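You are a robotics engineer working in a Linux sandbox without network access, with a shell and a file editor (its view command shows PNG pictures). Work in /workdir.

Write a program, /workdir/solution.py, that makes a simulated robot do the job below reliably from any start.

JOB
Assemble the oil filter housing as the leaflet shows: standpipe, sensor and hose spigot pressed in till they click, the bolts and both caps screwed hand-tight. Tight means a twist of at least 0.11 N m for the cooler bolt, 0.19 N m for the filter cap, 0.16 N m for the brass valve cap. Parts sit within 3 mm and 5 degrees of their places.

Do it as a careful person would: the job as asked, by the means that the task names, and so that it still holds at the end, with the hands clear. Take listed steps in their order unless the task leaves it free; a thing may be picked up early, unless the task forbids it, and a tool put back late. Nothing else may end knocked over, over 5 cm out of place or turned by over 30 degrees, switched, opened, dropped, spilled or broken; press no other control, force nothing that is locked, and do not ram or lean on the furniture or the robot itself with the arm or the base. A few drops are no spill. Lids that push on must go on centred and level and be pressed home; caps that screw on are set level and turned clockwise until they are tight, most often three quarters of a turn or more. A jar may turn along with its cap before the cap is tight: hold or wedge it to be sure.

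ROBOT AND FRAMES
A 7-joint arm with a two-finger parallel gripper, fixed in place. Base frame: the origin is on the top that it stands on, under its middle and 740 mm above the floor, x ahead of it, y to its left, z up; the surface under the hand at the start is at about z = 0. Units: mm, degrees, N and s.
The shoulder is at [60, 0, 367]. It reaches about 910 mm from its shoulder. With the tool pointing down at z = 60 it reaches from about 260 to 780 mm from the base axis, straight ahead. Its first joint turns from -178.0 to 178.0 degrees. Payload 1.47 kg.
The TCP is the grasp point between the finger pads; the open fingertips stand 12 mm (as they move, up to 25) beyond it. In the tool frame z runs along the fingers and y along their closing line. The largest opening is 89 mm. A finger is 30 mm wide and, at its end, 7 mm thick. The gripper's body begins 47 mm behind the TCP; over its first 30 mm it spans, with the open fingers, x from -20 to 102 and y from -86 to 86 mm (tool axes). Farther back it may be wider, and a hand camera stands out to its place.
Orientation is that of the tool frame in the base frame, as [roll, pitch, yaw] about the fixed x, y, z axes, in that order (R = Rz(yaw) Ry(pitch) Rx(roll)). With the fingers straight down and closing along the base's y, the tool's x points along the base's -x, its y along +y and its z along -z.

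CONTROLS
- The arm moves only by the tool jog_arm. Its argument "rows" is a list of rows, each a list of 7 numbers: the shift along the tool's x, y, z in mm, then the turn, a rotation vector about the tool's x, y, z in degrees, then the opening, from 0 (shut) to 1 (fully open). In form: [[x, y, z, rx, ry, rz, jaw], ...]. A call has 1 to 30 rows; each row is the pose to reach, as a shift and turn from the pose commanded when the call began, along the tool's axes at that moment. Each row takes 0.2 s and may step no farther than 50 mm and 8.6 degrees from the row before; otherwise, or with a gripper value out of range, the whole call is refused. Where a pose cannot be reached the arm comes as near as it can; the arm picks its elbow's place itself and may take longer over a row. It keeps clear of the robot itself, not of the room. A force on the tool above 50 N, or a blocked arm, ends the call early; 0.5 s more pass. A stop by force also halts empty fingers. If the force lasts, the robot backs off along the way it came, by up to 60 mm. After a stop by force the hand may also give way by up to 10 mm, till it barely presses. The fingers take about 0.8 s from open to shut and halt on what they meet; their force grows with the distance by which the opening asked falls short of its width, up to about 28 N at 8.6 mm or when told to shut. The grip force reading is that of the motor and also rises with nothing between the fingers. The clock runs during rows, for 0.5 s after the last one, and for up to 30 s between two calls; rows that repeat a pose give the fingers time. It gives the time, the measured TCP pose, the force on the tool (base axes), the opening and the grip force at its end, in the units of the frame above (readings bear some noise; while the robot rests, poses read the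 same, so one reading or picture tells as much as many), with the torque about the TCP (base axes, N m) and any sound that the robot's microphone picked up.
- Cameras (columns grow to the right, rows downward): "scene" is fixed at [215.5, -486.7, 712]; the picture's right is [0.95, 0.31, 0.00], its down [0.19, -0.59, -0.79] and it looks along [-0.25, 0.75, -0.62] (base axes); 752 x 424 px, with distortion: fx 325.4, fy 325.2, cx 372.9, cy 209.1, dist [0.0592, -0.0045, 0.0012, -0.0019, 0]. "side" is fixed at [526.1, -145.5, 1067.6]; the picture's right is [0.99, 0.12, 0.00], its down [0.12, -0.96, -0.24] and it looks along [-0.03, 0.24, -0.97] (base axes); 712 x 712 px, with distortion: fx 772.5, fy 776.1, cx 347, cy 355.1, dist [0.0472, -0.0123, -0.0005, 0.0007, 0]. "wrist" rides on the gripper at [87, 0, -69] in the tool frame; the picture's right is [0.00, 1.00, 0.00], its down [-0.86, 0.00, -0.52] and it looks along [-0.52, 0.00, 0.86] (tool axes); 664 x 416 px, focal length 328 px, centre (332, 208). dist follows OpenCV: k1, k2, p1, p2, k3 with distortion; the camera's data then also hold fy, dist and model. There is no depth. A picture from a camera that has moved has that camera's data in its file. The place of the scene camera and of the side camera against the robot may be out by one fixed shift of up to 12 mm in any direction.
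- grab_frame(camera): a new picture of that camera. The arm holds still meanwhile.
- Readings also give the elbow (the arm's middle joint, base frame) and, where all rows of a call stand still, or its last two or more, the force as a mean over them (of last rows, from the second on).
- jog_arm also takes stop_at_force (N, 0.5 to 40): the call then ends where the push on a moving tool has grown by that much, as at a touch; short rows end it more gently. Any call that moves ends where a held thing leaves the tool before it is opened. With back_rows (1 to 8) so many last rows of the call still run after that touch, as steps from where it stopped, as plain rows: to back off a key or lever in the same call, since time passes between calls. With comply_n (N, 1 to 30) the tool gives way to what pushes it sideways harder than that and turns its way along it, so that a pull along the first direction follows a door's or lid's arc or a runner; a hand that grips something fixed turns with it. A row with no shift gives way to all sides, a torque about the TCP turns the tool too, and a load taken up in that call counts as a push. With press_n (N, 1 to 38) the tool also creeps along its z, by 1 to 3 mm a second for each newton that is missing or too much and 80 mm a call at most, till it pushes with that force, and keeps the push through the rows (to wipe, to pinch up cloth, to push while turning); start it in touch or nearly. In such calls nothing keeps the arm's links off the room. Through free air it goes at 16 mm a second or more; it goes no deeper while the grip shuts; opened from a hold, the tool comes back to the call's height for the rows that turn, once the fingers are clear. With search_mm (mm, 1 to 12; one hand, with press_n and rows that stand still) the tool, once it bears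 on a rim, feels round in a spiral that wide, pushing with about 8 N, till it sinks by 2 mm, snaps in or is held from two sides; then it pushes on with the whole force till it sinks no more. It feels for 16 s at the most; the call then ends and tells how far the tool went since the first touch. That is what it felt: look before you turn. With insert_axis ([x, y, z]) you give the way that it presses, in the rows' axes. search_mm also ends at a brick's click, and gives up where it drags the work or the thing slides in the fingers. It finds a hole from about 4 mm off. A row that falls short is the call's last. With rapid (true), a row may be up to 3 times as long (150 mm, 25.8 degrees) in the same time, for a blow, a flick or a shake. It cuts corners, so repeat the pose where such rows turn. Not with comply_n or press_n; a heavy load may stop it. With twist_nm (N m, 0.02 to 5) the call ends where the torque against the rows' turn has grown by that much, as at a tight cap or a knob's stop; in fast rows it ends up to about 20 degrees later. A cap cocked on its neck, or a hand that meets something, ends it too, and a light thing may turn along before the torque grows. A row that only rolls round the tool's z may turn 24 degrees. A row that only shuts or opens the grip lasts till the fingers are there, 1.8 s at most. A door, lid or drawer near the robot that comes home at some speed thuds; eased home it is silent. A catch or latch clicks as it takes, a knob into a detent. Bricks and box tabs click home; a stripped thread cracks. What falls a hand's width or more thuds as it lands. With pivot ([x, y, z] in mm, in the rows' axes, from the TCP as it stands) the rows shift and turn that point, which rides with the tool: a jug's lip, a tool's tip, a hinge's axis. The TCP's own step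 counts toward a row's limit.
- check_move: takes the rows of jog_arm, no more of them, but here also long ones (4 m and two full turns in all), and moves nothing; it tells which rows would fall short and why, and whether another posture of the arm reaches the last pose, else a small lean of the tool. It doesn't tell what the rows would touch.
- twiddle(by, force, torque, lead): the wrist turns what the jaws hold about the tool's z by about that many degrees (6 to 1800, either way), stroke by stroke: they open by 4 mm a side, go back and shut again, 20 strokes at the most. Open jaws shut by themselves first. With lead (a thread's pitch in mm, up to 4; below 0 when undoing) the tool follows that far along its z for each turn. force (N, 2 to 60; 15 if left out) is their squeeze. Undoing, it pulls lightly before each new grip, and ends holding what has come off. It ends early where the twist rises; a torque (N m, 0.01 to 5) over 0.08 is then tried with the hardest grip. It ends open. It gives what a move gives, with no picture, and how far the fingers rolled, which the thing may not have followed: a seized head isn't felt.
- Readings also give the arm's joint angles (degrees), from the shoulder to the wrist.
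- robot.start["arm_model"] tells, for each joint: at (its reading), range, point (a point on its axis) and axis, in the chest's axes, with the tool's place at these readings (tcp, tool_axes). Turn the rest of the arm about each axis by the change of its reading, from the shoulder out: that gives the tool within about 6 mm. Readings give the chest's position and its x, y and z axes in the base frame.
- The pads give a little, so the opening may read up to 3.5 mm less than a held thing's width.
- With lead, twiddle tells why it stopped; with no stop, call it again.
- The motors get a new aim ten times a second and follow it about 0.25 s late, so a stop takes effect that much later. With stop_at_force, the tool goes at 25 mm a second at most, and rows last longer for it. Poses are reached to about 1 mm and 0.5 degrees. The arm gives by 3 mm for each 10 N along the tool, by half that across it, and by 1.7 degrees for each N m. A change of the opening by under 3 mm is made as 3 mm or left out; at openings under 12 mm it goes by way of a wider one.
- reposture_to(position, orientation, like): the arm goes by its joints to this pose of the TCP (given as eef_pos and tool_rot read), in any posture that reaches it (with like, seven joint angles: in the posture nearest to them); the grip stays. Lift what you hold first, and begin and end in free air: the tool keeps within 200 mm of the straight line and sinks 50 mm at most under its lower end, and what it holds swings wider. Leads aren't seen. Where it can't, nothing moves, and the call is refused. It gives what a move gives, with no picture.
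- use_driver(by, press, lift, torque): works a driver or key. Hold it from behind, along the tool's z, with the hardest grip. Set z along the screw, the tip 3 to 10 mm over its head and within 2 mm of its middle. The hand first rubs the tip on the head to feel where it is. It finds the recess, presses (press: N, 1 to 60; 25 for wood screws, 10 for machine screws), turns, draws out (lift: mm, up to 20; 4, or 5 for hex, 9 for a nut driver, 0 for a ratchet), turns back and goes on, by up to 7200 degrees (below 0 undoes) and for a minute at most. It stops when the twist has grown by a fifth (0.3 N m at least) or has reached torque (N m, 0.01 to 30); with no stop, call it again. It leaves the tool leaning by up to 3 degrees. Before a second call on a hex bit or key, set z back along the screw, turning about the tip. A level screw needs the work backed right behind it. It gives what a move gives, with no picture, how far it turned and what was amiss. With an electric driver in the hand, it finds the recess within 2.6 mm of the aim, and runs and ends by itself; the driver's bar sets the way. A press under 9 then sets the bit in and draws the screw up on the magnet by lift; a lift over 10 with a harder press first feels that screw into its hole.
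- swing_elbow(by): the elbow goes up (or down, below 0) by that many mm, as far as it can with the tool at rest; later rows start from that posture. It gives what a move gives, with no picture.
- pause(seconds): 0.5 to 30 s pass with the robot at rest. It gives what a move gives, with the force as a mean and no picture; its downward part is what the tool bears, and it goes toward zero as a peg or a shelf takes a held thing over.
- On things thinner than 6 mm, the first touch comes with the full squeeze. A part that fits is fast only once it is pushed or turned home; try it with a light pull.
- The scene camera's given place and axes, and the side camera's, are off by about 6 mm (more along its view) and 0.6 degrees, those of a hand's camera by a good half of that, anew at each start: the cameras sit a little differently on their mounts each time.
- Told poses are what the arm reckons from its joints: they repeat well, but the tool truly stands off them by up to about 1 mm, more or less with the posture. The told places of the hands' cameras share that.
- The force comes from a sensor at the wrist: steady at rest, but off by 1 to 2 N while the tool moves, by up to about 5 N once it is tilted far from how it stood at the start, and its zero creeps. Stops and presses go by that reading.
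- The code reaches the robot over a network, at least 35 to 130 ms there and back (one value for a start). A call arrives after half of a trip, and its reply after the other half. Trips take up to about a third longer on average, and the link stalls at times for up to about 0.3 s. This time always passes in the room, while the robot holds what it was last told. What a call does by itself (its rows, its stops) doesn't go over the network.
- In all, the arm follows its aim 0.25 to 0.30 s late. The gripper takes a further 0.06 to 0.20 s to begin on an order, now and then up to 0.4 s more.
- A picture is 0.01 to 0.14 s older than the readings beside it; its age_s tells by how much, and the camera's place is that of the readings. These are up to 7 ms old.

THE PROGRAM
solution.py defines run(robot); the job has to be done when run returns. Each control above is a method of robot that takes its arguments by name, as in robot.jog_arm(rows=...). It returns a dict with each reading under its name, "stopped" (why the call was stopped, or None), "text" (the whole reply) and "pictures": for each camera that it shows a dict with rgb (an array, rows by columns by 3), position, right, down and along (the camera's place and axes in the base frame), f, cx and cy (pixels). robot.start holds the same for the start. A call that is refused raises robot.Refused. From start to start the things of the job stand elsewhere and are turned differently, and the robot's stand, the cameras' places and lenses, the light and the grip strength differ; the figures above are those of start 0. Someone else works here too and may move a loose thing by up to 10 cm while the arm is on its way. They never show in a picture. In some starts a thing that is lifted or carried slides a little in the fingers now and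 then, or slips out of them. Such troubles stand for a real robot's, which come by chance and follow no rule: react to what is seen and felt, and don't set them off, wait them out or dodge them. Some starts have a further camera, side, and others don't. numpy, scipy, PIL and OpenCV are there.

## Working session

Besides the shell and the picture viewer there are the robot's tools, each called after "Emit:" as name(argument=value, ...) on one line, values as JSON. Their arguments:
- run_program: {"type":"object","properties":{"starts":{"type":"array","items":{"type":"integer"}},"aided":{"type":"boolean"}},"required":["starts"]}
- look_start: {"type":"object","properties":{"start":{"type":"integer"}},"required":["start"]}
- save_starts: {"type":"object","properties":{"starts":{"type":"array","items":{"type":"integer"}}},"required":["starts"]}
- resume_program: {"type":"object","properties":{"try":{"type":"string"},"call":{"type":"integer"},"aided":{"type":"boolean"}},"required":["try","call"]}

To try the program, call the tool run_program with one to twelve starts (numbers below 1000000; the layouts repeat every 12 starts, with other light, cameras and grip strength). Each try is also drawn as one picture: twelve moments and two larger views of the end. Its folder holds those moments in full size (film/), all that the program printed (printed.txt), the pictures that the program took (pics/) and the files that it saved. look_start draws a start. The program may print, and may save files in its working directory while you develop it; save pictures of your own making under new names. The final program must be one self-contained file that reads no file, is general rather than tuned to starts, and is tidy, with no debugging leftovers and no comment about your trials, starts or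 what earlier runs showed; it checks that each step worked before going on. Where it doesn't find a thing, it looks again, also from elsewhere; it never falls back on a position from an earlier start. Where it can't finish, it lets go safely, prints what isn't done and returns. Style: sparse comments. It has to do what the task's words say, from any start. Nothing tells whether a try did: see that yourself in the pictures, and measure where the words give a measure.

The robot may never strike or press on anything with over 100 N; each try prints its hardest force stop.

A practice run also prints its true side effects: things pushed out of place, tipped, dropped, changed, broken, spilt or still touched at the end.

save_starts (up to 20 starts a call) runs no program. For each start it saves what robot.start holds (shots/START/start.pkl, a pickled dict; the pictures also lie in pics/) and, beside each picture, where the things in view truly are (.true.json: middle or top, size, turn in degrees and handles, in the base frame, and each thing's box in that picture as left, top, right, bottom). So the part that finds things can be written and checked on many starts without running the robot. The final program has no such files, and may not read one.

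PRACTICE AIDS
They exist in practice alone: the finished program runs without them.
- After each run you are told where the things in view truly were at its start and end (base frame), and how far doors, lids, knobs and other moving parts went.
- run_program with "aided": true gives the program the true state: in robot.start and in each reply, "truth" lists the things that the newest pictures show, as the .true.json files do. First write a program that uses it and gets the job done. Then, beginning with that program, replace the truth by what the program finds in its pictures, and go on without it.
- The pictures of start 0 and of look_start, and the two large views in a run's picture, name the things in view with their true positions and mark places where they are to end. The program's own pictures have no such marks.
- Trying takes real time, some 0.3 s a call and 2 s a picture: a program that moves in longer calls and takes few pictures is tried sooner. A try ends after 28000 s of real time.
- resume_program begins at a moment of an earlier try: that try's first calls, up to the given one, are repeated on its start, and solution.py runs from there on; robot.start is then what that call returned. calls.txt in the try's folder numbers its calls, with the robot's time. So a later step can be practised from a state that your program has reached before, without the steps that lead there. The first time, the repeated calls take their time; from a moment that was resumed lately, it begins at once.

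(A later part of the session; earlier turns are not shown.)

```bash
cd /workdir && cat src/g_find.py
```

```text
# ---------------------------------------------------------------- looking for things

NEEDED = {"cooler": 1, "filter cap": 1, "filter": 1, "standpipe": 1, "brass cap": 1, "sensor": 1, "orange seal": 2,
          "green seal": 2, "spring": 1, "spigot": 1, "piston": 1, "bolt": 4}


class Scout:
    """Keeps the world's picture of the bench up to date."""

    def __init__(self, arm, world):
        self.arm, self.world = arm, world
        self.look = arm.look
        self.hints, self.ghosts = [], []

    def find_station(self):
        """Find the rack, the housing and the leaflet, and calibrate the hand camera."""
        arm, world = self.arm, self.world
        views = []
        for rack in self.rack_guesses():
            world.rack, world.housing = rack, Place(rack.at([-160, 85, 0]), rack.yaw)
            try:
                views = [self.look(world.housing.at([60, 0, 30]), 420, upper=120)]
            except Failed:
                continue
            score, housing = spot_housing(views[0], world.housing)
            if score > 0.7:
                break
        else:
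            raise Failed("the housing was not found")
        quality, pos, R = register(views[0], housing_outline(), housing, 8, (0, -2, 2), [])
        world.housing = housing = Place(pos[:2], yaw_of(R[:, 0]))
        views.append(self.look(housing.at([-60, 115, 10]), 430, (30, 15, 45), upper=120,
                               prefer=lambda axes: 2 * (1 - abs(axes[:, 0] @ housing.R[:, 0]))))
        world.leaflet = find_leaflet(views, housing, world.housing_solids() + STAND)
        close = []
        for slants in ((0, 15, 30), (35, 25, 15), (35, 25, 15), (35, 25, 15), (10, 25, 0)):
            close.append(self.look(housing.at([-15, -20, DECK]), 225, slants, avoid=close,
                                   prefer=lambda axes: sum(2 * max(0, axes[:, 0] @ v.axes[:, 0]) ** 2 for v in close)))
        arm.mount, world.housing = calibrate(close, housing, world.housing_solids()[-1:])
        views += close + [self.look(world.rack.at([81, 78, RACK_TOP]), 270)]
        for view in views:
            view.remount(arm.mount)
        quality, world.rack = fit_rack(views, world.rack, world.housing_solids() + STAND, 40)
        say("station", world.housing.origin, world.housing.yaw, "rack", round(quality, 2))  #DBG
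        return views

    def rack_guesses(self):
        """Where the rack may be: first by the fixed cameras, then by a look round with the hand."""
        pictures = self.arm.robot.start["pictures"]
        for camera in sorted(pictures):
            score, place = spot_rack(self.arm.make_view(pictures[camera], camera))
            if score > 0.7:
                yield place
        for bearing in (0, 45, 90, -45, -90):
            self.world.rack = self.world.housing = None
            try:
                views = [self.look(heading(bearing) * 520, 620, (15, 30), upper=120), self.arm.view("scene")]
            except Failed:
                continue
            for view in views:
                score, place = spot_rack(view)
                if score > 0.6:
                    yield place

    def missing(self, kinds):
        return [k for k in kinds if sum(p.kind == k for p in self.world.parts) < NEEDED[k]]

    def around(self, part):
        return [s for s in self.world.solids([part]) if s.distance(part.middle) < 250]

    def weigh(self, part, views, solids=None, least=0.5):
        """Fit a part to the nearest of the pictures that should show it."""
        solids = self.around(part) if solids is None else solids
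        views = sorted(views, key=lambda v: norm(v.eye - part.middle))
        views = [v for v in views if norm(v.eye - part.middle) < 480 and v.shows(v.project(part.middle), -20)
                 and rating(v, part, solids)[1] > least][:5]
        if not views:
            return part.moved(part.pos, part.R)
        stereo = max(angle(a.eye - part.middle, b.eye - part.middle) for a in views for b in views) > 20
        found = refine(views, part, solids, 2.5 if stereo else 0.7, 9 if part.lying and stereo else 0.1)
        rested = self.rested(found)
        if rested is not None:
            found = refine(views, rested, solids, 0.05, 0.1, (2, 1.5, 1.2))
        found.views = views
        return found

    def rested(self, part):
        """A lying part put down exactly on the level floor that it nearly rests on, or None."""
        floors = {self.world.floor(part.pos + part.axis * s) for s in np.linspace(0, part.length, 4)}
        rise = 90 - angle(part.axis, UP)
        if not part.lying or len(floors) > 1 or (part.kind != "bolt" and abs(rise - LYING[part.kind]) > 5):
            return None
        R = frame(heading(yaw_of(part.axis), rise if part.kind == "bolt" else LYING[part.kind]), UP)
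        rested = resting(part.kind, part.middle, part.length / 2, R, floors.pop())
        return rested if abs(rested.middle[2] - part.middle[2]) < 2.5 else None

    def plausible(self, part):
        """Whether a part could lie there: in nothing else, on something, and not ruled out before."""
        balls = part.balls()
        room = clearance(balls[:, :3] @ part.R.T + part.pos, balls[:, 3], self.world.solids([part], cup=False))
        return (-7.0 if part.kind in ("piston", "spring") else -3.5) < room.min() < 4.5 and self.trusted(part)

    def trusted(self, part):
        return sum(g.kind == part.kind and norm(g.middle - part.middle) < 10 for g in self.ghosts) < 2

    def examine(self, part, count=2, views=()):
        """Add pictures of a part from near, from across its axis if it lies."""
        across, views = np.cross(UP, part.axis), list(views)
        for _ in range(count):
            try:
                views.append(self.look(part.middle, 205 + part.radius, (25, 10, 38), avoid=views, upper=part.radius + 3,
                                       prefer=lambda axes: 2.5 * (across @ across * 0.42 - abs(axes[:, 2] @ across))))
            except Failed:
                break
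        return views

    def match(self, part, views, stray=False):
        """The best fit to these pictures near a part's pose; a stray part may be turned any way."""
        solids, guesses = self.around(part), [part]
        for view in views:
            guesses.append(search(view, part, 6, solids))
        if part.kind == "bolt" and part.lying:
            for rise, flip in ((15, 0), (-15, 0), (0, 180)):
                R = frame(heading(yaw_of(part.axis) + flip, rise), UP)
                guesses.append(search(views[0], part.posed(part.middle, R), 6, solids))
        found = max((self.weigh(guess, views, solids) for guess in guesses), key=lambda p: p.score)
        if stray and part.kind != "cooler" and len(views) > 1:
            other = tumbled(views, part, solids)
            say("tumbled", round(found.score, 2), round(other.score, 2), round(angle(other.axis, found.axis)), "tilt", round(angle(other.axis, UP)), off_truth(self.arm, other))  #DBG
            if other.score > found.score + 0.05:
                found, other.views = other, views
        return found

    def inspect(self, part):
        """Look at a known part again. Tells whether it is still there, and brings its pose up to date."""
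        views = self.examine(part, 3 if part.stray else 1 + part.lying)
        if not views:
            return True
        found = self.match(part, views, part.stray)
        if found.score < 0.75:
            views = self.examine(part, 1, views)
            found = self.match(part, views, part.stray)
        say("inspected", part.kind, round(found.score, 2), found.middle - part.middle, "rise", round(90 - angle(found.axis, UP)), off_truth(self.arm, found))  #DBG
        if found.score < (0.53 if norm(found.middle - part.middle) < 2.5 else 0.62):
            return False
        part.pos, part.R, part.score, part.views = found.pos, found.R, found.score, found.views
        return True

    def confirm(self, part, view):
        """The part as a picture taken just before the grip shows it, or None if it is not there."""
        solids = self.around(part)
        if rating(view, part, solids)[1] < 0.45:
            say("confirm: not in view")  #DBG
            return part
        guesses = [part, search(view, part, 5, solids)]
        found = max((refine([view], guess, solids, 0.05) for guess in guesses), key=lambda p: p.score)
        say("confirm", part.kind, round(found.score, 2), found.middle - part.middle, round(angle(found.axis, part.axis), 1))  #DBG
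        if found.score < 0.5 or (part.lying and norm(found.middle - part.middle) > 3):
            return None
        if part.lying or part.kind == "cooler":
            found = refine([view] + part.views[:2], part if part.lying else found, solids, 0.05, 0.1, (2.5, 1.5, 1.2))
        return found

    def review(self, where):
        """Make sure of the loose parts round a point at which the hand has met something."""
        for part in [p for p in self.world.parts if not p.fitted and norm(p.middle - where) < 200]:
            if not self.inspect(part):
                self.lose(part)

    def lose(self, part, where=None, spread=0.0):
        """Forget where a part is, but for a place to begin looking."""
        self.world.parts = [p for p in self.world.parts if p is not part]
        self.hints.append((part.kind, part.middle if where is None else where, spread))

    def doubt(self, part):
        """Forget a part that was not where it seemed to be; the second time, that place is ruled out."""
        self.ghosts.append(part)
        self.lose(part)

    def locate(self, kind):
        """The loose parts of a kind, at least one; whatever has been lost is looked for first."""
        for attempt in range(5):
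            for part in self.world.loose(kind):
                if not part.inspected:
                    part.inspected = self.inspect(part)
                    if not part.inspected:
                        self.lose(part)
            while self.hints:
                lost, where, spread = self.hints.pop()
                self.survey([lost], [], where * (1, 1, 0), 140 + min(spread, 150), True)
            if not self.world.loose(kind):
                self.survey([kind], [], unusual=True)
            if self.world.loose(kind) and all(p.inspected for p in self.world.loose(kind)):
                return self.world.loose(kind)
            if attempt and not self.world.loose(kind):
                break
        raise Failed(f"no {kind} was found")

    def take_stock(self, views):
        """Find all parts: first those that stand in the rack, then the rest."""
        for kind, seats in RACK_SEATS.items():
            for seat in seats:
                found = self.weigh(Part(kind, self.world.rack.at(seat), np.eye(3)), views)
                if found.score > 0.74 and norm(found.pos - self.world.rack.at(seat)) < 5:
                    self.accept(found)
        self.survey(list(NEEDED), views)

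    def accept(self, part, inspected=False, stray=False):
        say("found", part.kind, round(part.score, 2), len(part.views), part.middle, off_truth(self.arm, part))  #DBG
        part.inspected = not stray and (inspected or (not part.lying and part.kind != "cooler"))
        part.stray = stray
        self.world.parts.append(part)

    def survey(self, kinds, views, centre=None, reach=640, unusual=False):
        """Look over the bench, or round a point, until all parts of these kinds are known."""
        world = self.world
        cells, worth = self.cells(centre, reach)
        patience = 10 if centre is None else 3
        centre = world.housing.origin if centre is None else centre
        views, done, leads, doubtful = list(views), 0, [], []
        for _ in range(45):
            for view in views[done:]:
                worth *= np.where(self.covered(view, cells), 0.12, 1.0)
                for kind in self.missing(kinds) * unusual:
                    self.find_seated(kind, views)
                for kind in self.missing(kinds):
                    leads = self.sift(leads + candidates(view, kind, world, centre, reach, unusual), views, kind, unusual)
            done = len(views)
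            if not self.missing(kinds):
                return
            leads = [p for p in leads if p.kind in self.missing(kinds) and self.plausible(p)
                     and all(p.kind != d.kind or norm(p.middle - d.middle) > 10 for d in doubtful)]
            best = max(leads, key=lambda p: p.score, default=None)
            density = np.exp(-(norm(cells[:, None] - cells) / 110) ** 2) @ worth * np.sqrt(worth)
            if best is not None and patience and best.score > (0.7 if density.max() > 0.8 else 0.56):
                leads.remove(best)
                close = self.examine(best)
                views += close
                found = self.match(best, close, unusual) if close else best
                say("examined", found.kind, round(best.score, 2), round(found.score, 2), found.middle)  #DBG
                if found.score > 0.72 and self.plausible(found):
                    self.accept(found, True, unusual)
                else:
                    doubtful += [found, best.moved(best.pos, best.R)]
                    patience -= 1
            elif density.max() > 0.12:
                target = cells[density.argmax()]
                worth[norm(cells - target) < 40] *= 0.3
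                try:
                    views.append(self.look(target, min(330, 200 + reach / 2), upper=3))
                except Failed:
                    worth[norm(cells - target) < 70] = 0
            else:
                break
        for part in sorted(doubtful, key=lambda p: -p.score):
            if part.score > (0.58 if reach > 300 else 0.66) and self.missing([part.kind]) and self.plausible(part):
                self.accept(part, True, unusual)

    def find_seated(self, kind, views):
        """Look whether a part stands in one of the seats that should be empty."""
        for seat in self.world.open_seats(kind):
            part = seat.part
            if not any(map(seat.holds, self.world.loose(kind))) and any(norm(v.eye - part.middle) < 330 and rating(v, part, self.around(part))[1] > 0.3 for v in views):
                found = self.weigh(part, views, least=0.3)
                say("seat", kind, round(found.score, 2), found.pos - part.pos)  #DBG
                if found.score > 0.7 and norm(found.pos - part.pos) < 3 and self.trusted(found):
                    self.accept(found, True, kind in SEALS)

    def sift(self, leads, views, kind, unusual):
        """Weigh the new leads of a kind against all pictures, and take the sure ones as found."""
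        keep = [p for p in leads if p.kind != kind]
        for part in sorted((p for p in leads if p.kind == kind), key=lambda p: -p.score):
            if part.score < 0.5 or any(p.kind == kind and norm(p.middle - part.middle) < 4 and p.axis @ part.axis > 0.9 for p in keep):
                continue
            if not part.views:
                part = self.weigh(part, views)
            if part.score < 0.5 or not self.plausible(part):
                continue
            if part.score > (0.8 if len(part.views) > 1 else 0.88) and self.missing([kind]):
                self.accept(part, False, unusual)
            else:
                keep.append(part)
        return keep

    def cells(self, centre, reach):
        """Points where a part could lie, and how much each is worth a look."""
        world = self.world
        if centre is None:
            local = level_grid((-570, -360), (541, 361), 30, 0).reshape(-1, 3)
            cells, spread = world.housing.at(local), norm(local / (470, 290, 1))
        else:
            cells = level_grid(centre - reach, centre + reach + 1, 25, 0).reshape(-1, 3)
            spread = norm((cells - centre)[:, :2]) / reach * 1.25
        cells[:, 2] = [world.floor(c) + 10 for c in cells]
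        keep = (clearance(cells, 0.0, world.solids()) > 4) & (spread < 1.35) & (norm(cells - SHOULDER) < 1050)
        if world.leaflet is not None:
            x, y, _ = world.leaflet.local(cells).T
            keep &= (y < 0) | (np.abs(x) > LEAFLET[0] / 2)
        return cells[keep], np.exp(-spread[keep] ** 4)

    def covered(self, view, cells):
        around = cells[:, None] + ring(4) * 14
        seen = view.shows(view.project(around), 12).all(1) & (norm(cells - view.eye) < 430)
        if seen.any():
            solids = self.world.solids()
            inside = clearance(around[seen], 0.0, solids) < 2
            seen[seen] = (~hidden(around[seen], view.eye, solids) | inside).all(1)
        return seen
```

```bash
cd /workdir && cat src/a_base.py src/b_world.py
```

```text
"""Assemble the oil filter housing in the leaflet's order.

Units are mm, degrees and N. A pose is a pair (position, rotation matrix) in the base frame.
"""
import copy
import functools
import itertools

import cv2
import numpy as np
from scipy.ndimage import map_coordinates
from scipy.optimize import least_squares
from scipy.spatial.transform import Rotation

EX, EY, UP = np.eye(3)


class Failed(Exception):
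    """A step did not work."""


class Dropped(Failed):
    """The held part has left the fingers, somewhere on the way from one point to another."""

    def __init__(self, kind, start, end):
        super().__init__(f"the {kind} slipped out of the fingers")
        self.where, self.spread = (start + end) / 2, norm(end - start) / 2


# ---------------------------------------------------------------- geometry

def norm(v):
    return np.linalg.norm(v, axis=-1)


def unit(v):
    v = np.asarray(v, float)
    return v / np.maximum(norm(v), 1e-9)[..., None]


def turn(vector):
    return Rotation.from_rotvec(np.asarray(vector, float), degrees=True).as_matrix()


def turn_of(R):
    return Rotation.from_matrix(R).as_rotvec(degrees=True)


def heading(yaw, rise=0.0):
    yaw, rise = np.radians(yaw), np.radians(rise)
    return np.array([np.cos(yaw) * np.cos(rise), np.sin(yaw) * np.cos(rise), np.sin(rise)])


def yaw_of(v):
    return float(np.degrees(np.arctan2(v[1], v[0])))


def angle(a, b):
    return float(np.degrees(np.arccos(np.clip(unit(a) @ unit(b), -1, 1))))


def frame(z, x=None):
    """The rotation with this z axis whose x axis lies nearest to x."""
    z = unit(z)
    x = np.asarray((EX if abs(z[0]) < 0.8 else EY) if x is None else x, float)
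    x = unit(x - z * (x @ z))
    return np.column_stack([x, np.cross(z, x), z])


def swing(a, b):
    """The least rotation that takes direction a to b."""
    axis = np.cross(a, b)
    return turn((unit(axis) if norm(axis) > 1e-8 else frame(a)[:, 0]) * angle(a, b))


def ring(count):
    t = np.linspace(0, 2 * np.pi, count, endpoint=False)
    return np.column_stack([np.cos(t), np.sin(t), 0 * t])


class Place:
    """An upright frame on the bench."""

    def __init__(self, origin, yaw):
        self.origin = np.array([origin[0], origin[1], origin[2] if len(origin) > 2 else 0.0], float)
        self.yaw = float(yaw)
        self.R = turn(UP * yaw)

    def at(self, points):
        return np.asarray(points, float) @ self.R.T + self.origin

    def local(self, points):
        return (np.asarray(points, float) - self.origin) @ self.R


# ---------------------------------------------------------------- pictures

# Weights of the logarithms of red, green and blue.
MIXES = {"light": (1 / 3, 1 / 3, 1 / 3), "dark": (-1 / 3, -1 / 3, -1 / 3), "orange": (1, -1, 0), "green": (-0.5, 1, -0.5),
         "blue": (-1, 0, 1), "grey": (-1, 0, 1), "yellow": (0.5, 0.5, -1), "purple": (0.5, -1, 0.5)}


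class View:
    """A picture and its camera. mount is the camera's error on its bracket: shift and turn."""

    def __init__(self, picture, mount=None):
        self.rgb = np.ascontiguousarray(picture["rgb"])
        self.told = np.array(picture["position"], float)
        axes = np.array([picture["right"], picture["down"], picture["along"]], float).T
        self.told_axes = Rotation.from_matrix(axes).as_matrix()
        self.focal = np.array([picture["f"], picture.get("fy", picture["f"])], float)
        self.centre = np.array([picture["cx"], picture["cy"]], float)
        self.dist = picture.get("dist")
        self.size = np.array(self.rgb.shape[1::-1])
        self.free = np.ones(self.rgb.shape[:2], np.uint8)
        self.remount(np.zeros(6) if mount is None else mount)

    def remount(self, mount):
        self.eye = self.told + self.told_axes @ mount[:3]
        self.axes = self.told_axes @ turn(mount[3:])

    def project(self, points):
        c = (np.asarray(points, float) - self.eye) @ self.axes
        xy = c[..., :2] / np.maximum(c[..., 2:], 1.0)
        if self.dist is not None:
            k1, k2, p1, p2 = self.dist[:4]
            xy = np.clip(xy, -2.2, 2.2)
            x, y = xy[..., 0], xy[..., 1]
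            r2 = x * x + y * y
            k = 1 + k1 * r2 + k2 * r2 * r2
            xy = np.stack([x * k + 2 * p1 * x * y + p2 * (r2 + 2 * x * x),
                           y * k + 2 * p2 * x * y + p1 * (r2 + 2 * y * y)], -1)
        return xy * self.focal + self.centre

    def shows(self, pixels, border=4):
        inside = ((pixels >= border) & (pixels < self.size - border - 1)).all(-1)
        u, v = np.moveaxis(np.clip(pixels, 0, self.size - 1).round().astype(int), -1, 0)
        return inside & (self.free[v, u] > 0)

    @functools.lru_cache(maxsize=6)
    def channels(self):
        return cv2.split(np.log(blur(self.rgb.astype(np.float32), 0.6) + 12))

    def map(self, name):
        """A one-channel version of the picture in which a certain look is high."""
        return sum(np.float32(w) * c for w, c in zip(MIXES[name], self.channels()))

    def flatten(self, image, grid):
        """Resample an image at a grid of points in the room; also tell which of them it shows."""
        pixels = self.project(grid).astype(np.float32)
        out = cv2.remap(image, pixels[..., 0], pixels[..., 1], cv2.INTER_LINEAR, borderMode=cv2.BORDER_REPLICATE)
        return out, self.shows(pixels)


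def level_grid(low, high, step, z):
    x, y = np.meshgrid(np.arange(low[0], high[0], step), np.arange(low[1], high[1], step))
    return np.stack([x, y, np.full_like(x, z, dtype=float)], -1).astype(float)


def blur(image, sigma):
    return cv2.GaussianBlur(image, (0, 0), sigma)


# ---------------------------------------------------------------- the things of the job

DECK = 43.7
LEDGE = 8.0
RACK_TOP = 26.0
FLANGE = 9.0
BORE = np.array([-145.0, 0.0])
BOSS = np.array([-89.0, -68.0])
BOSS_TOP = 53.0
RIM = 74.6

# Holes in the housing's frame: x, y and radius.
HOLES = {
    "orange seal": [(-32, -20, 11.4), (32, 20, 11.4)],
    "green seal": [(32, -20, 9.4), (-32, 20, 9.4)],
    "bolt": [(-66, 28, 4.4), (66, 28, 4.4), (-66, -28, 4.4), (66, -28, 4.4)],
    "sensor": [(-19, -68, 6.4)],
    "spigot": [(43, -68, 8.4)],
}

# Heights for each part: its foot when let go and when home, the mouth that it enters, and the rim
# that the fingers stay above; last, how far short of its rest it may be let go.
HEIGHTS = {
    "orange seal": (41, 38, DECK, DECK, 1), "green seal": (41, 38, DECK, DECK, 1),
    "cooler": (DECK, DECK, 52, 53, 0), "bolt": (44, 36, 53, 53, 3),
    "sensor": (31, 29.5, DECK, DECK, 5), "spigot": (32.5, 31, DECK, DECK, 5), "standpipe": (35.2, 34, RIM, RIM, 2),
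    "piston": (44, 44, BOSS_TOP, BOSS_TOP, 0), "spring": (64, 64, 72, 64, 2), "brass cap": (50, 44, 83, BOSS_TOP, 0),
    "filter": (48, 48, 118, RIM, 0), "filter cap": (73, 64, 120, RIM, 0),
}
SEALS = ("orange seal", "green seal")
PLACES = {**HOLES, "cooler": [(0, 0)], "standpipe": [BORE], "filter": [BORE], "filter cap": [BORE],
          "piston": [BOSS], "spring": [BOSS], "brass cap": [BOSS]}

# Level places on the housing's deck.
SPARE = [(12, -73), (67, 0), (0, 29), (-53, -73)]

# Where things stand in the rack's frame: x, y and the height of their foot.
RACK_SEATS = {
    "orange seal": [(0, 0, 26), (54, 0, 26)],
    "green seal": [(108, 0, 26), (162, 0, 26)],
    "piston": [(0, 104, 21)],
    "spring": [(162, 104, 21)],
    "brass cap": [(108, 156, 26)],
}

# Outlines of the round parts from foot to top: height along the axis, radius.
PROFILES = {
    "orange seal": [(0, 10.5), (14, 10.5)],
    "green seal": [(0, 8.5), (14, 8.5)],
    "bolt": [(0, 2.7), (1, 3.7), (18.8, 3.7), (18.8, 8.2), (20, 8.2), (20, 7.6), (30, 7.2)],
    "sensor": [(0, 4.3), (1.2, 5.4), (14.3, 5.4), (14.3, 11), (23.8, 11), (23.8, 9.1), (42, 8.5)],
    "spigot": [(0, 6.2), (1, 7.3), (13.7, 7.6), (13.7, 12.8), (17, 12.8), (17, 9), (48, 9)],
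    "standpipe": [(0, 5.5), (1.2, 6.9), (10, 7), (10, 15), (14.3, 15), (14.3, 10.1), (75, 10.1), (84, 6.3)],
    "piston": [(0, 7), (20, 7), (20, 3.5), (28, 3.2)],
    "spring": [(0, 6.4), (19, 6.4)],
    "brass cap": [(0, 14.5), (11, 14.5), (11, 13), (44, 13)],
    "filter": [(0, 23.5), (72, 23.5)],
    "filter cap": [(0, 28.3), (10.5, 28.3), (10.5, 32.5), (14.7, 32.5), (14.7, 29.6), (63.3, 28.8), (67.3, 23.6),
                   (67.3, 17.5), (80, 17.3)],
}
COOLER_PLATE = (78, 40)
COOLER_BLOCK = (37, 28.5)
COOLER_TOP = 47.0
LEAFLET = (420, 320)
LEAFLET_LEAN = 20.0


class Solid:
    """A box whose edges along its z are rounded; with full rounding, a cylinder."""

    def __init__(self, centre, R, half, corner=0.0):
        self.centre, self.R = np.asarray(centre, float), R
        self.half, self.corner = np.asarray(half, float), corner
        self.reach = np.abs(R) @ self.half

    def distance(self, points):
        d = np.abs((points - self.centre) @ self.R) - self.half
        x, y, z = d[..., 0] + self.corner, d[..., 1] + self.corner, d[..., 2]
        side = np.hypot(np.maximum(x, 0), np.maximum(y, 0)) + np.minimum(np.maximum(x, y), 0) - self.corner
        return np.hypot(np.maximum(side, 0), np.maximum(z, 0)) + np.minimum(np.maximum(side, z), 0)


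def block(place, low, high, corner=0.0):
    low, high = np.array(low, float), np.array(high, float)
    return Solid(place.at((low + high) / 2), place.R, (high - low) / 2, corner)


def pillar(place, xy, radius, low, high):
    return Solid(place.at([xy[0], xy[1], (low + high) / 2]), place.R, (radius, radius, (high - low) / 2), radius)


def clearance(points, radii, solids, limit=30.0):
    """How far each ball stands off the solids and the bench, up to the limit."""
    flat = points.reshape(-1, 3)
    radii = np.broadcast_to(radii, points.shape[:-1]).ravel()
    out = np.minimum(limit, flat[:, 2] - radii)
    span = radii + limit
    low, high = (flat - span[:, None]).min(0), (flat + span[:, None]).max(0)
    x, y, z = flat.T.copy()
    for s in solids:
        if (s.centre - s.reach > high).any() or (s.centre + s.reach < low).any():
            continue
        i = np.flatnonzero(np.abs(z - s.centre[2]) < span + s.reach[2])
        i = i[(np.abs(x[i] - s.centre[0]) < span[i] + s.reach[0]) & (np.abs(y[i] - s.centre[1]) < span[i] + s.reach[1])]
        if len(i):
            out[i] = np.minimum(out[i], s.distance(flat[i]) - radii[i])
    return out.reshape(points.shape[:-1])


def hidden(points, eye, solids, start=2.0):
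    """Which points the solids hide from the eye."""
    flat = points.reshape(-1, 3)
    out = np.zeros(len(flat), bool)
    for s in solids:
        o, d = (flat - s.centre) @ s.R, (eye - flat) @ s.R
        length = norm(d)
        d = d / length[:, None] + 1e-9
        a, b = (-s.half - o) / d, (s.half - o) / d
        near, far = np.maximum(np.minimum(a, b).max(1), start), np.minimum(np.maximum(a, b).min(1), length)
        i = np.flatnonzero((near < far) & ~out)
        if len(i):
            t = near[i, None] + (far - near)[i, None] * np.linspace(0.04, 0.96, 9)
            out[i] = s.distance(flat[i, None] + t[..., None] * (d[i] @ s.R.T)[:, None]).min(1) < -0.3
    return out.reshape(points.shape[:-1])


class Part:
    """A part with the middle of its foot at pos; the z of R points to its top."""

    def __init__(self, kind, pos, R):
        self.kind, self.pos, self.R = kind, np.array(pos, float), R
        self.fitted = False
        self.score = 0.0
        self.views = []
        self.inspected = self.stray = False
        self.misses = self.setbacks = 0

    @property
    def axis(self):
        return self.R[:, 2]

    @property
    def lying(self):
        return abs(self.axis[2]) < 0.7

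    @property
    def length(self):
        return COOLER_TOP if self.kind == "cooler" else PROFILES[self.kind][-1][0]

    @property
    def radius(self):
        return 85.0 if self.kind == "cooler" else max(r for _, r in PROFILES[self.kind])

    @property
    def middle(self):
        return self.pos + self.axis * self.length / 2

    def moved(self, pos, R):
        return Part(self.kind, pos, R)

    def posed(self, middle, R):
        return Part(self.kind, middle - R[:, 2] * self.length / 2, R)

    def solids(self):
        if self.kind == "cooler":
            return [Solid(self.pos + self.axis * FLANGE / 2, self.R, (*COOLER_PLATE, FLANGE / 2), 9),
                    Solid(self.middle, self.R, (*COOLER_BLOCK, COOLER_TOP / 2), 9)]
        out = []
        for (s0, r0), (s1, r1) in zip(PROFILES[self.kind], PROFILES[self.kind][1:]):
            if s1 > s0:
                r = (r0 + r1) / 2
                out.append(Solid(self.pos + self.axis * (s0 + s1) / 2, self.R, (r, r, (s1 - s0) / 2), r))
        return out

    def balls(self):
        """Balls that stand for the part while it is carried: x, y, z, radius in its own frame."""
        if self.kind == "cooler":
            return np.array([(x, y, 4.5, 4.5) for x in np.linspace(-74, 74, 11) for y in np.linspace(-36, 36, 6)])
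        out = []
        for s in Part(self.kind, (0, 0, 0), np.eye(3)).solids():
            r, z, h = s.half[0], s.centre[2], s.half[2]
            size = min(r, h, 6.0)
            for level in np.linspace(z - h + size, z + h - size, int(np.ceil(h / size / 1.5))):
                around = ring(10 if r > 12 else 6) * (r - size) if r > size + 0.5 else np.zeros((1, 3))
                out += [(x, y, level, size) for x, y, _ in around]
        return np.array(out)


class Seat:
    """Where a part is to stand."""

    def __init__(self, kind, place, xy, heights):
        rest, _, self.mouth, self.rim, self.least = heights
        self.part = Part(kind, place.at((xy[0], xy[1], rest)), place.R)
        self.round = kind != "cooler"

    def holds(self, part):
        return part.axis[2] > 0.9 and norm((part.pos - self.part.pos)[:2]) < 4 and abs(part.pos[2] - self.part.pos[2]) < 12


BASE = Place((0, 0), 0)
STAND = [
    block(BASE, (-138, -128, 68), (140, 216, 101)),
    pillar(BASE, (0, 0), 128, 0, 70),
    pillar(BASE, (-92, 172), 29, 100, 1400),
    pillar(BASE, (-92, 172), 44, 100, 118),
]
COLUMN = pillar(BASE, (60, 0), 52, 100, 330)
HEADROOM = 76.0
BLANKET = block(BASE, (-2000, -2000, -10), (2000, 2000, HEADROOM))


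class World:
    """What is known of the bench."""

    def __init__(self):
        self.housing = self.rack = self.leaflet = None
        self.parts = []

    def instead(self, part, other):
        """A copy in which another part takes the place of this one."""
        world = copy.copy(self)
        world.parts = [other if p is part else p for p in self.parts]
        return world

    def loose(self, kind):
        return [p for p in self.parts if p.kind == kind and not p.fitted]

    def fitted(self, kind):
        return [p for p in self.parts if p.kind == kind and p.fitted]

    def open_seats(self, kind):
        seats = [Seat(kind, self.housing, xy, HEIGHTS[kind]) for xy in PLACES[kind]]
        return [seat for seat in seats if not any(map(seat.holds, self.fitted(kind)))]

    def stands(self, kind):
        """Free places, on the deck or else on the cooler, where a part can be stood."""
        if self.fitted("cooler"):
            top = DECK + COOLER_TOP
            return [Seat(kind, self.housing, (0, 0), (top, top, 0, top, 0))]
        seats = [Seat(kind, self.housing, xy, (DECK, DECK, 0, DECK, 0)) for xy in SPARE]
        return [seat for seat in seats if all(norm(p.middle - seat.part.middle) > 28 for p in self.parts)]

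    def housing_solids(self, cup=True):
        h = self.housing
        out = [block(h, (-203, -98, 0), (97, 58, LEDGE), 6),
               block(h, (-124, -42, 0), (81, 42, DECK), 10),
               block(h, (-108, -89, 0), (63, -20, DECK), 12),
               pillar(h, BORE, 39, 0, DECK),
               pillar(h, BOSS, 10.5, DECK, BOSS_TOP)]
        out += [pillar(h, xy, 5.5, LEDGE, 12) for xy in itertools.product((-193, 87), (-88, 48))]
        return out + [pillar(h, BORE, 33.5, DECK, RIM)] * cup

    def room(self):
        out = list(STAND)
        if self.housing is None:
            return out
        out.append(block(self.housing, (-2000, 440, -100), (2000, 900, 2000)))
        if self.leaflet is None:
            return out + [block(self.housing, (-400, 130, 0), (260, 440, 150)),
                          block(self.housing, (-400, 180, 0), (260, 440, 310))]
        R = self.leaflet.R @ turn(-EX * LEAFLET_LEAN)
        w, h = LEAFLET[0] / 2 + 5, LEAFLET[1] / 2
        return out + [Solid(self.leaflet.origin + R @ (0, 6, h), R, (w, 10, h + 4)),
                      block(self.leaflet, (-w, 55, 0), (w, 215, 150))]

    def solids(self, without=(), cup=True):
        out = self.room()
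        if self.housing is not None:
            out += self.housing_solids(cup)
        if self.rack is not None:
            out.append(block(self.rack, (-27, -27, 0), (189, 183, RACK_TOP), 3))
        for part in self.parts:
            if not any(part is w for w in without):
                out += part.solids()
        return out

    def floor(self, point):
        """The height of the fixed surface under a point."""
        tops = [0.0]
        fixed = self.housing_solids(False)[:4] + [block(self.rack, (-27, -27, 0), (189, 183, RACK_TOP))]
        for s in fixed + [s for cooler in self.fitted("cooler") for s in cooler.solids()]:
            if s.distance(np.array([point[0], point[1], s.centre[2]])) < 0:
                tops.append(s.centre[2] + s.half[2])
        return max(tops)
```

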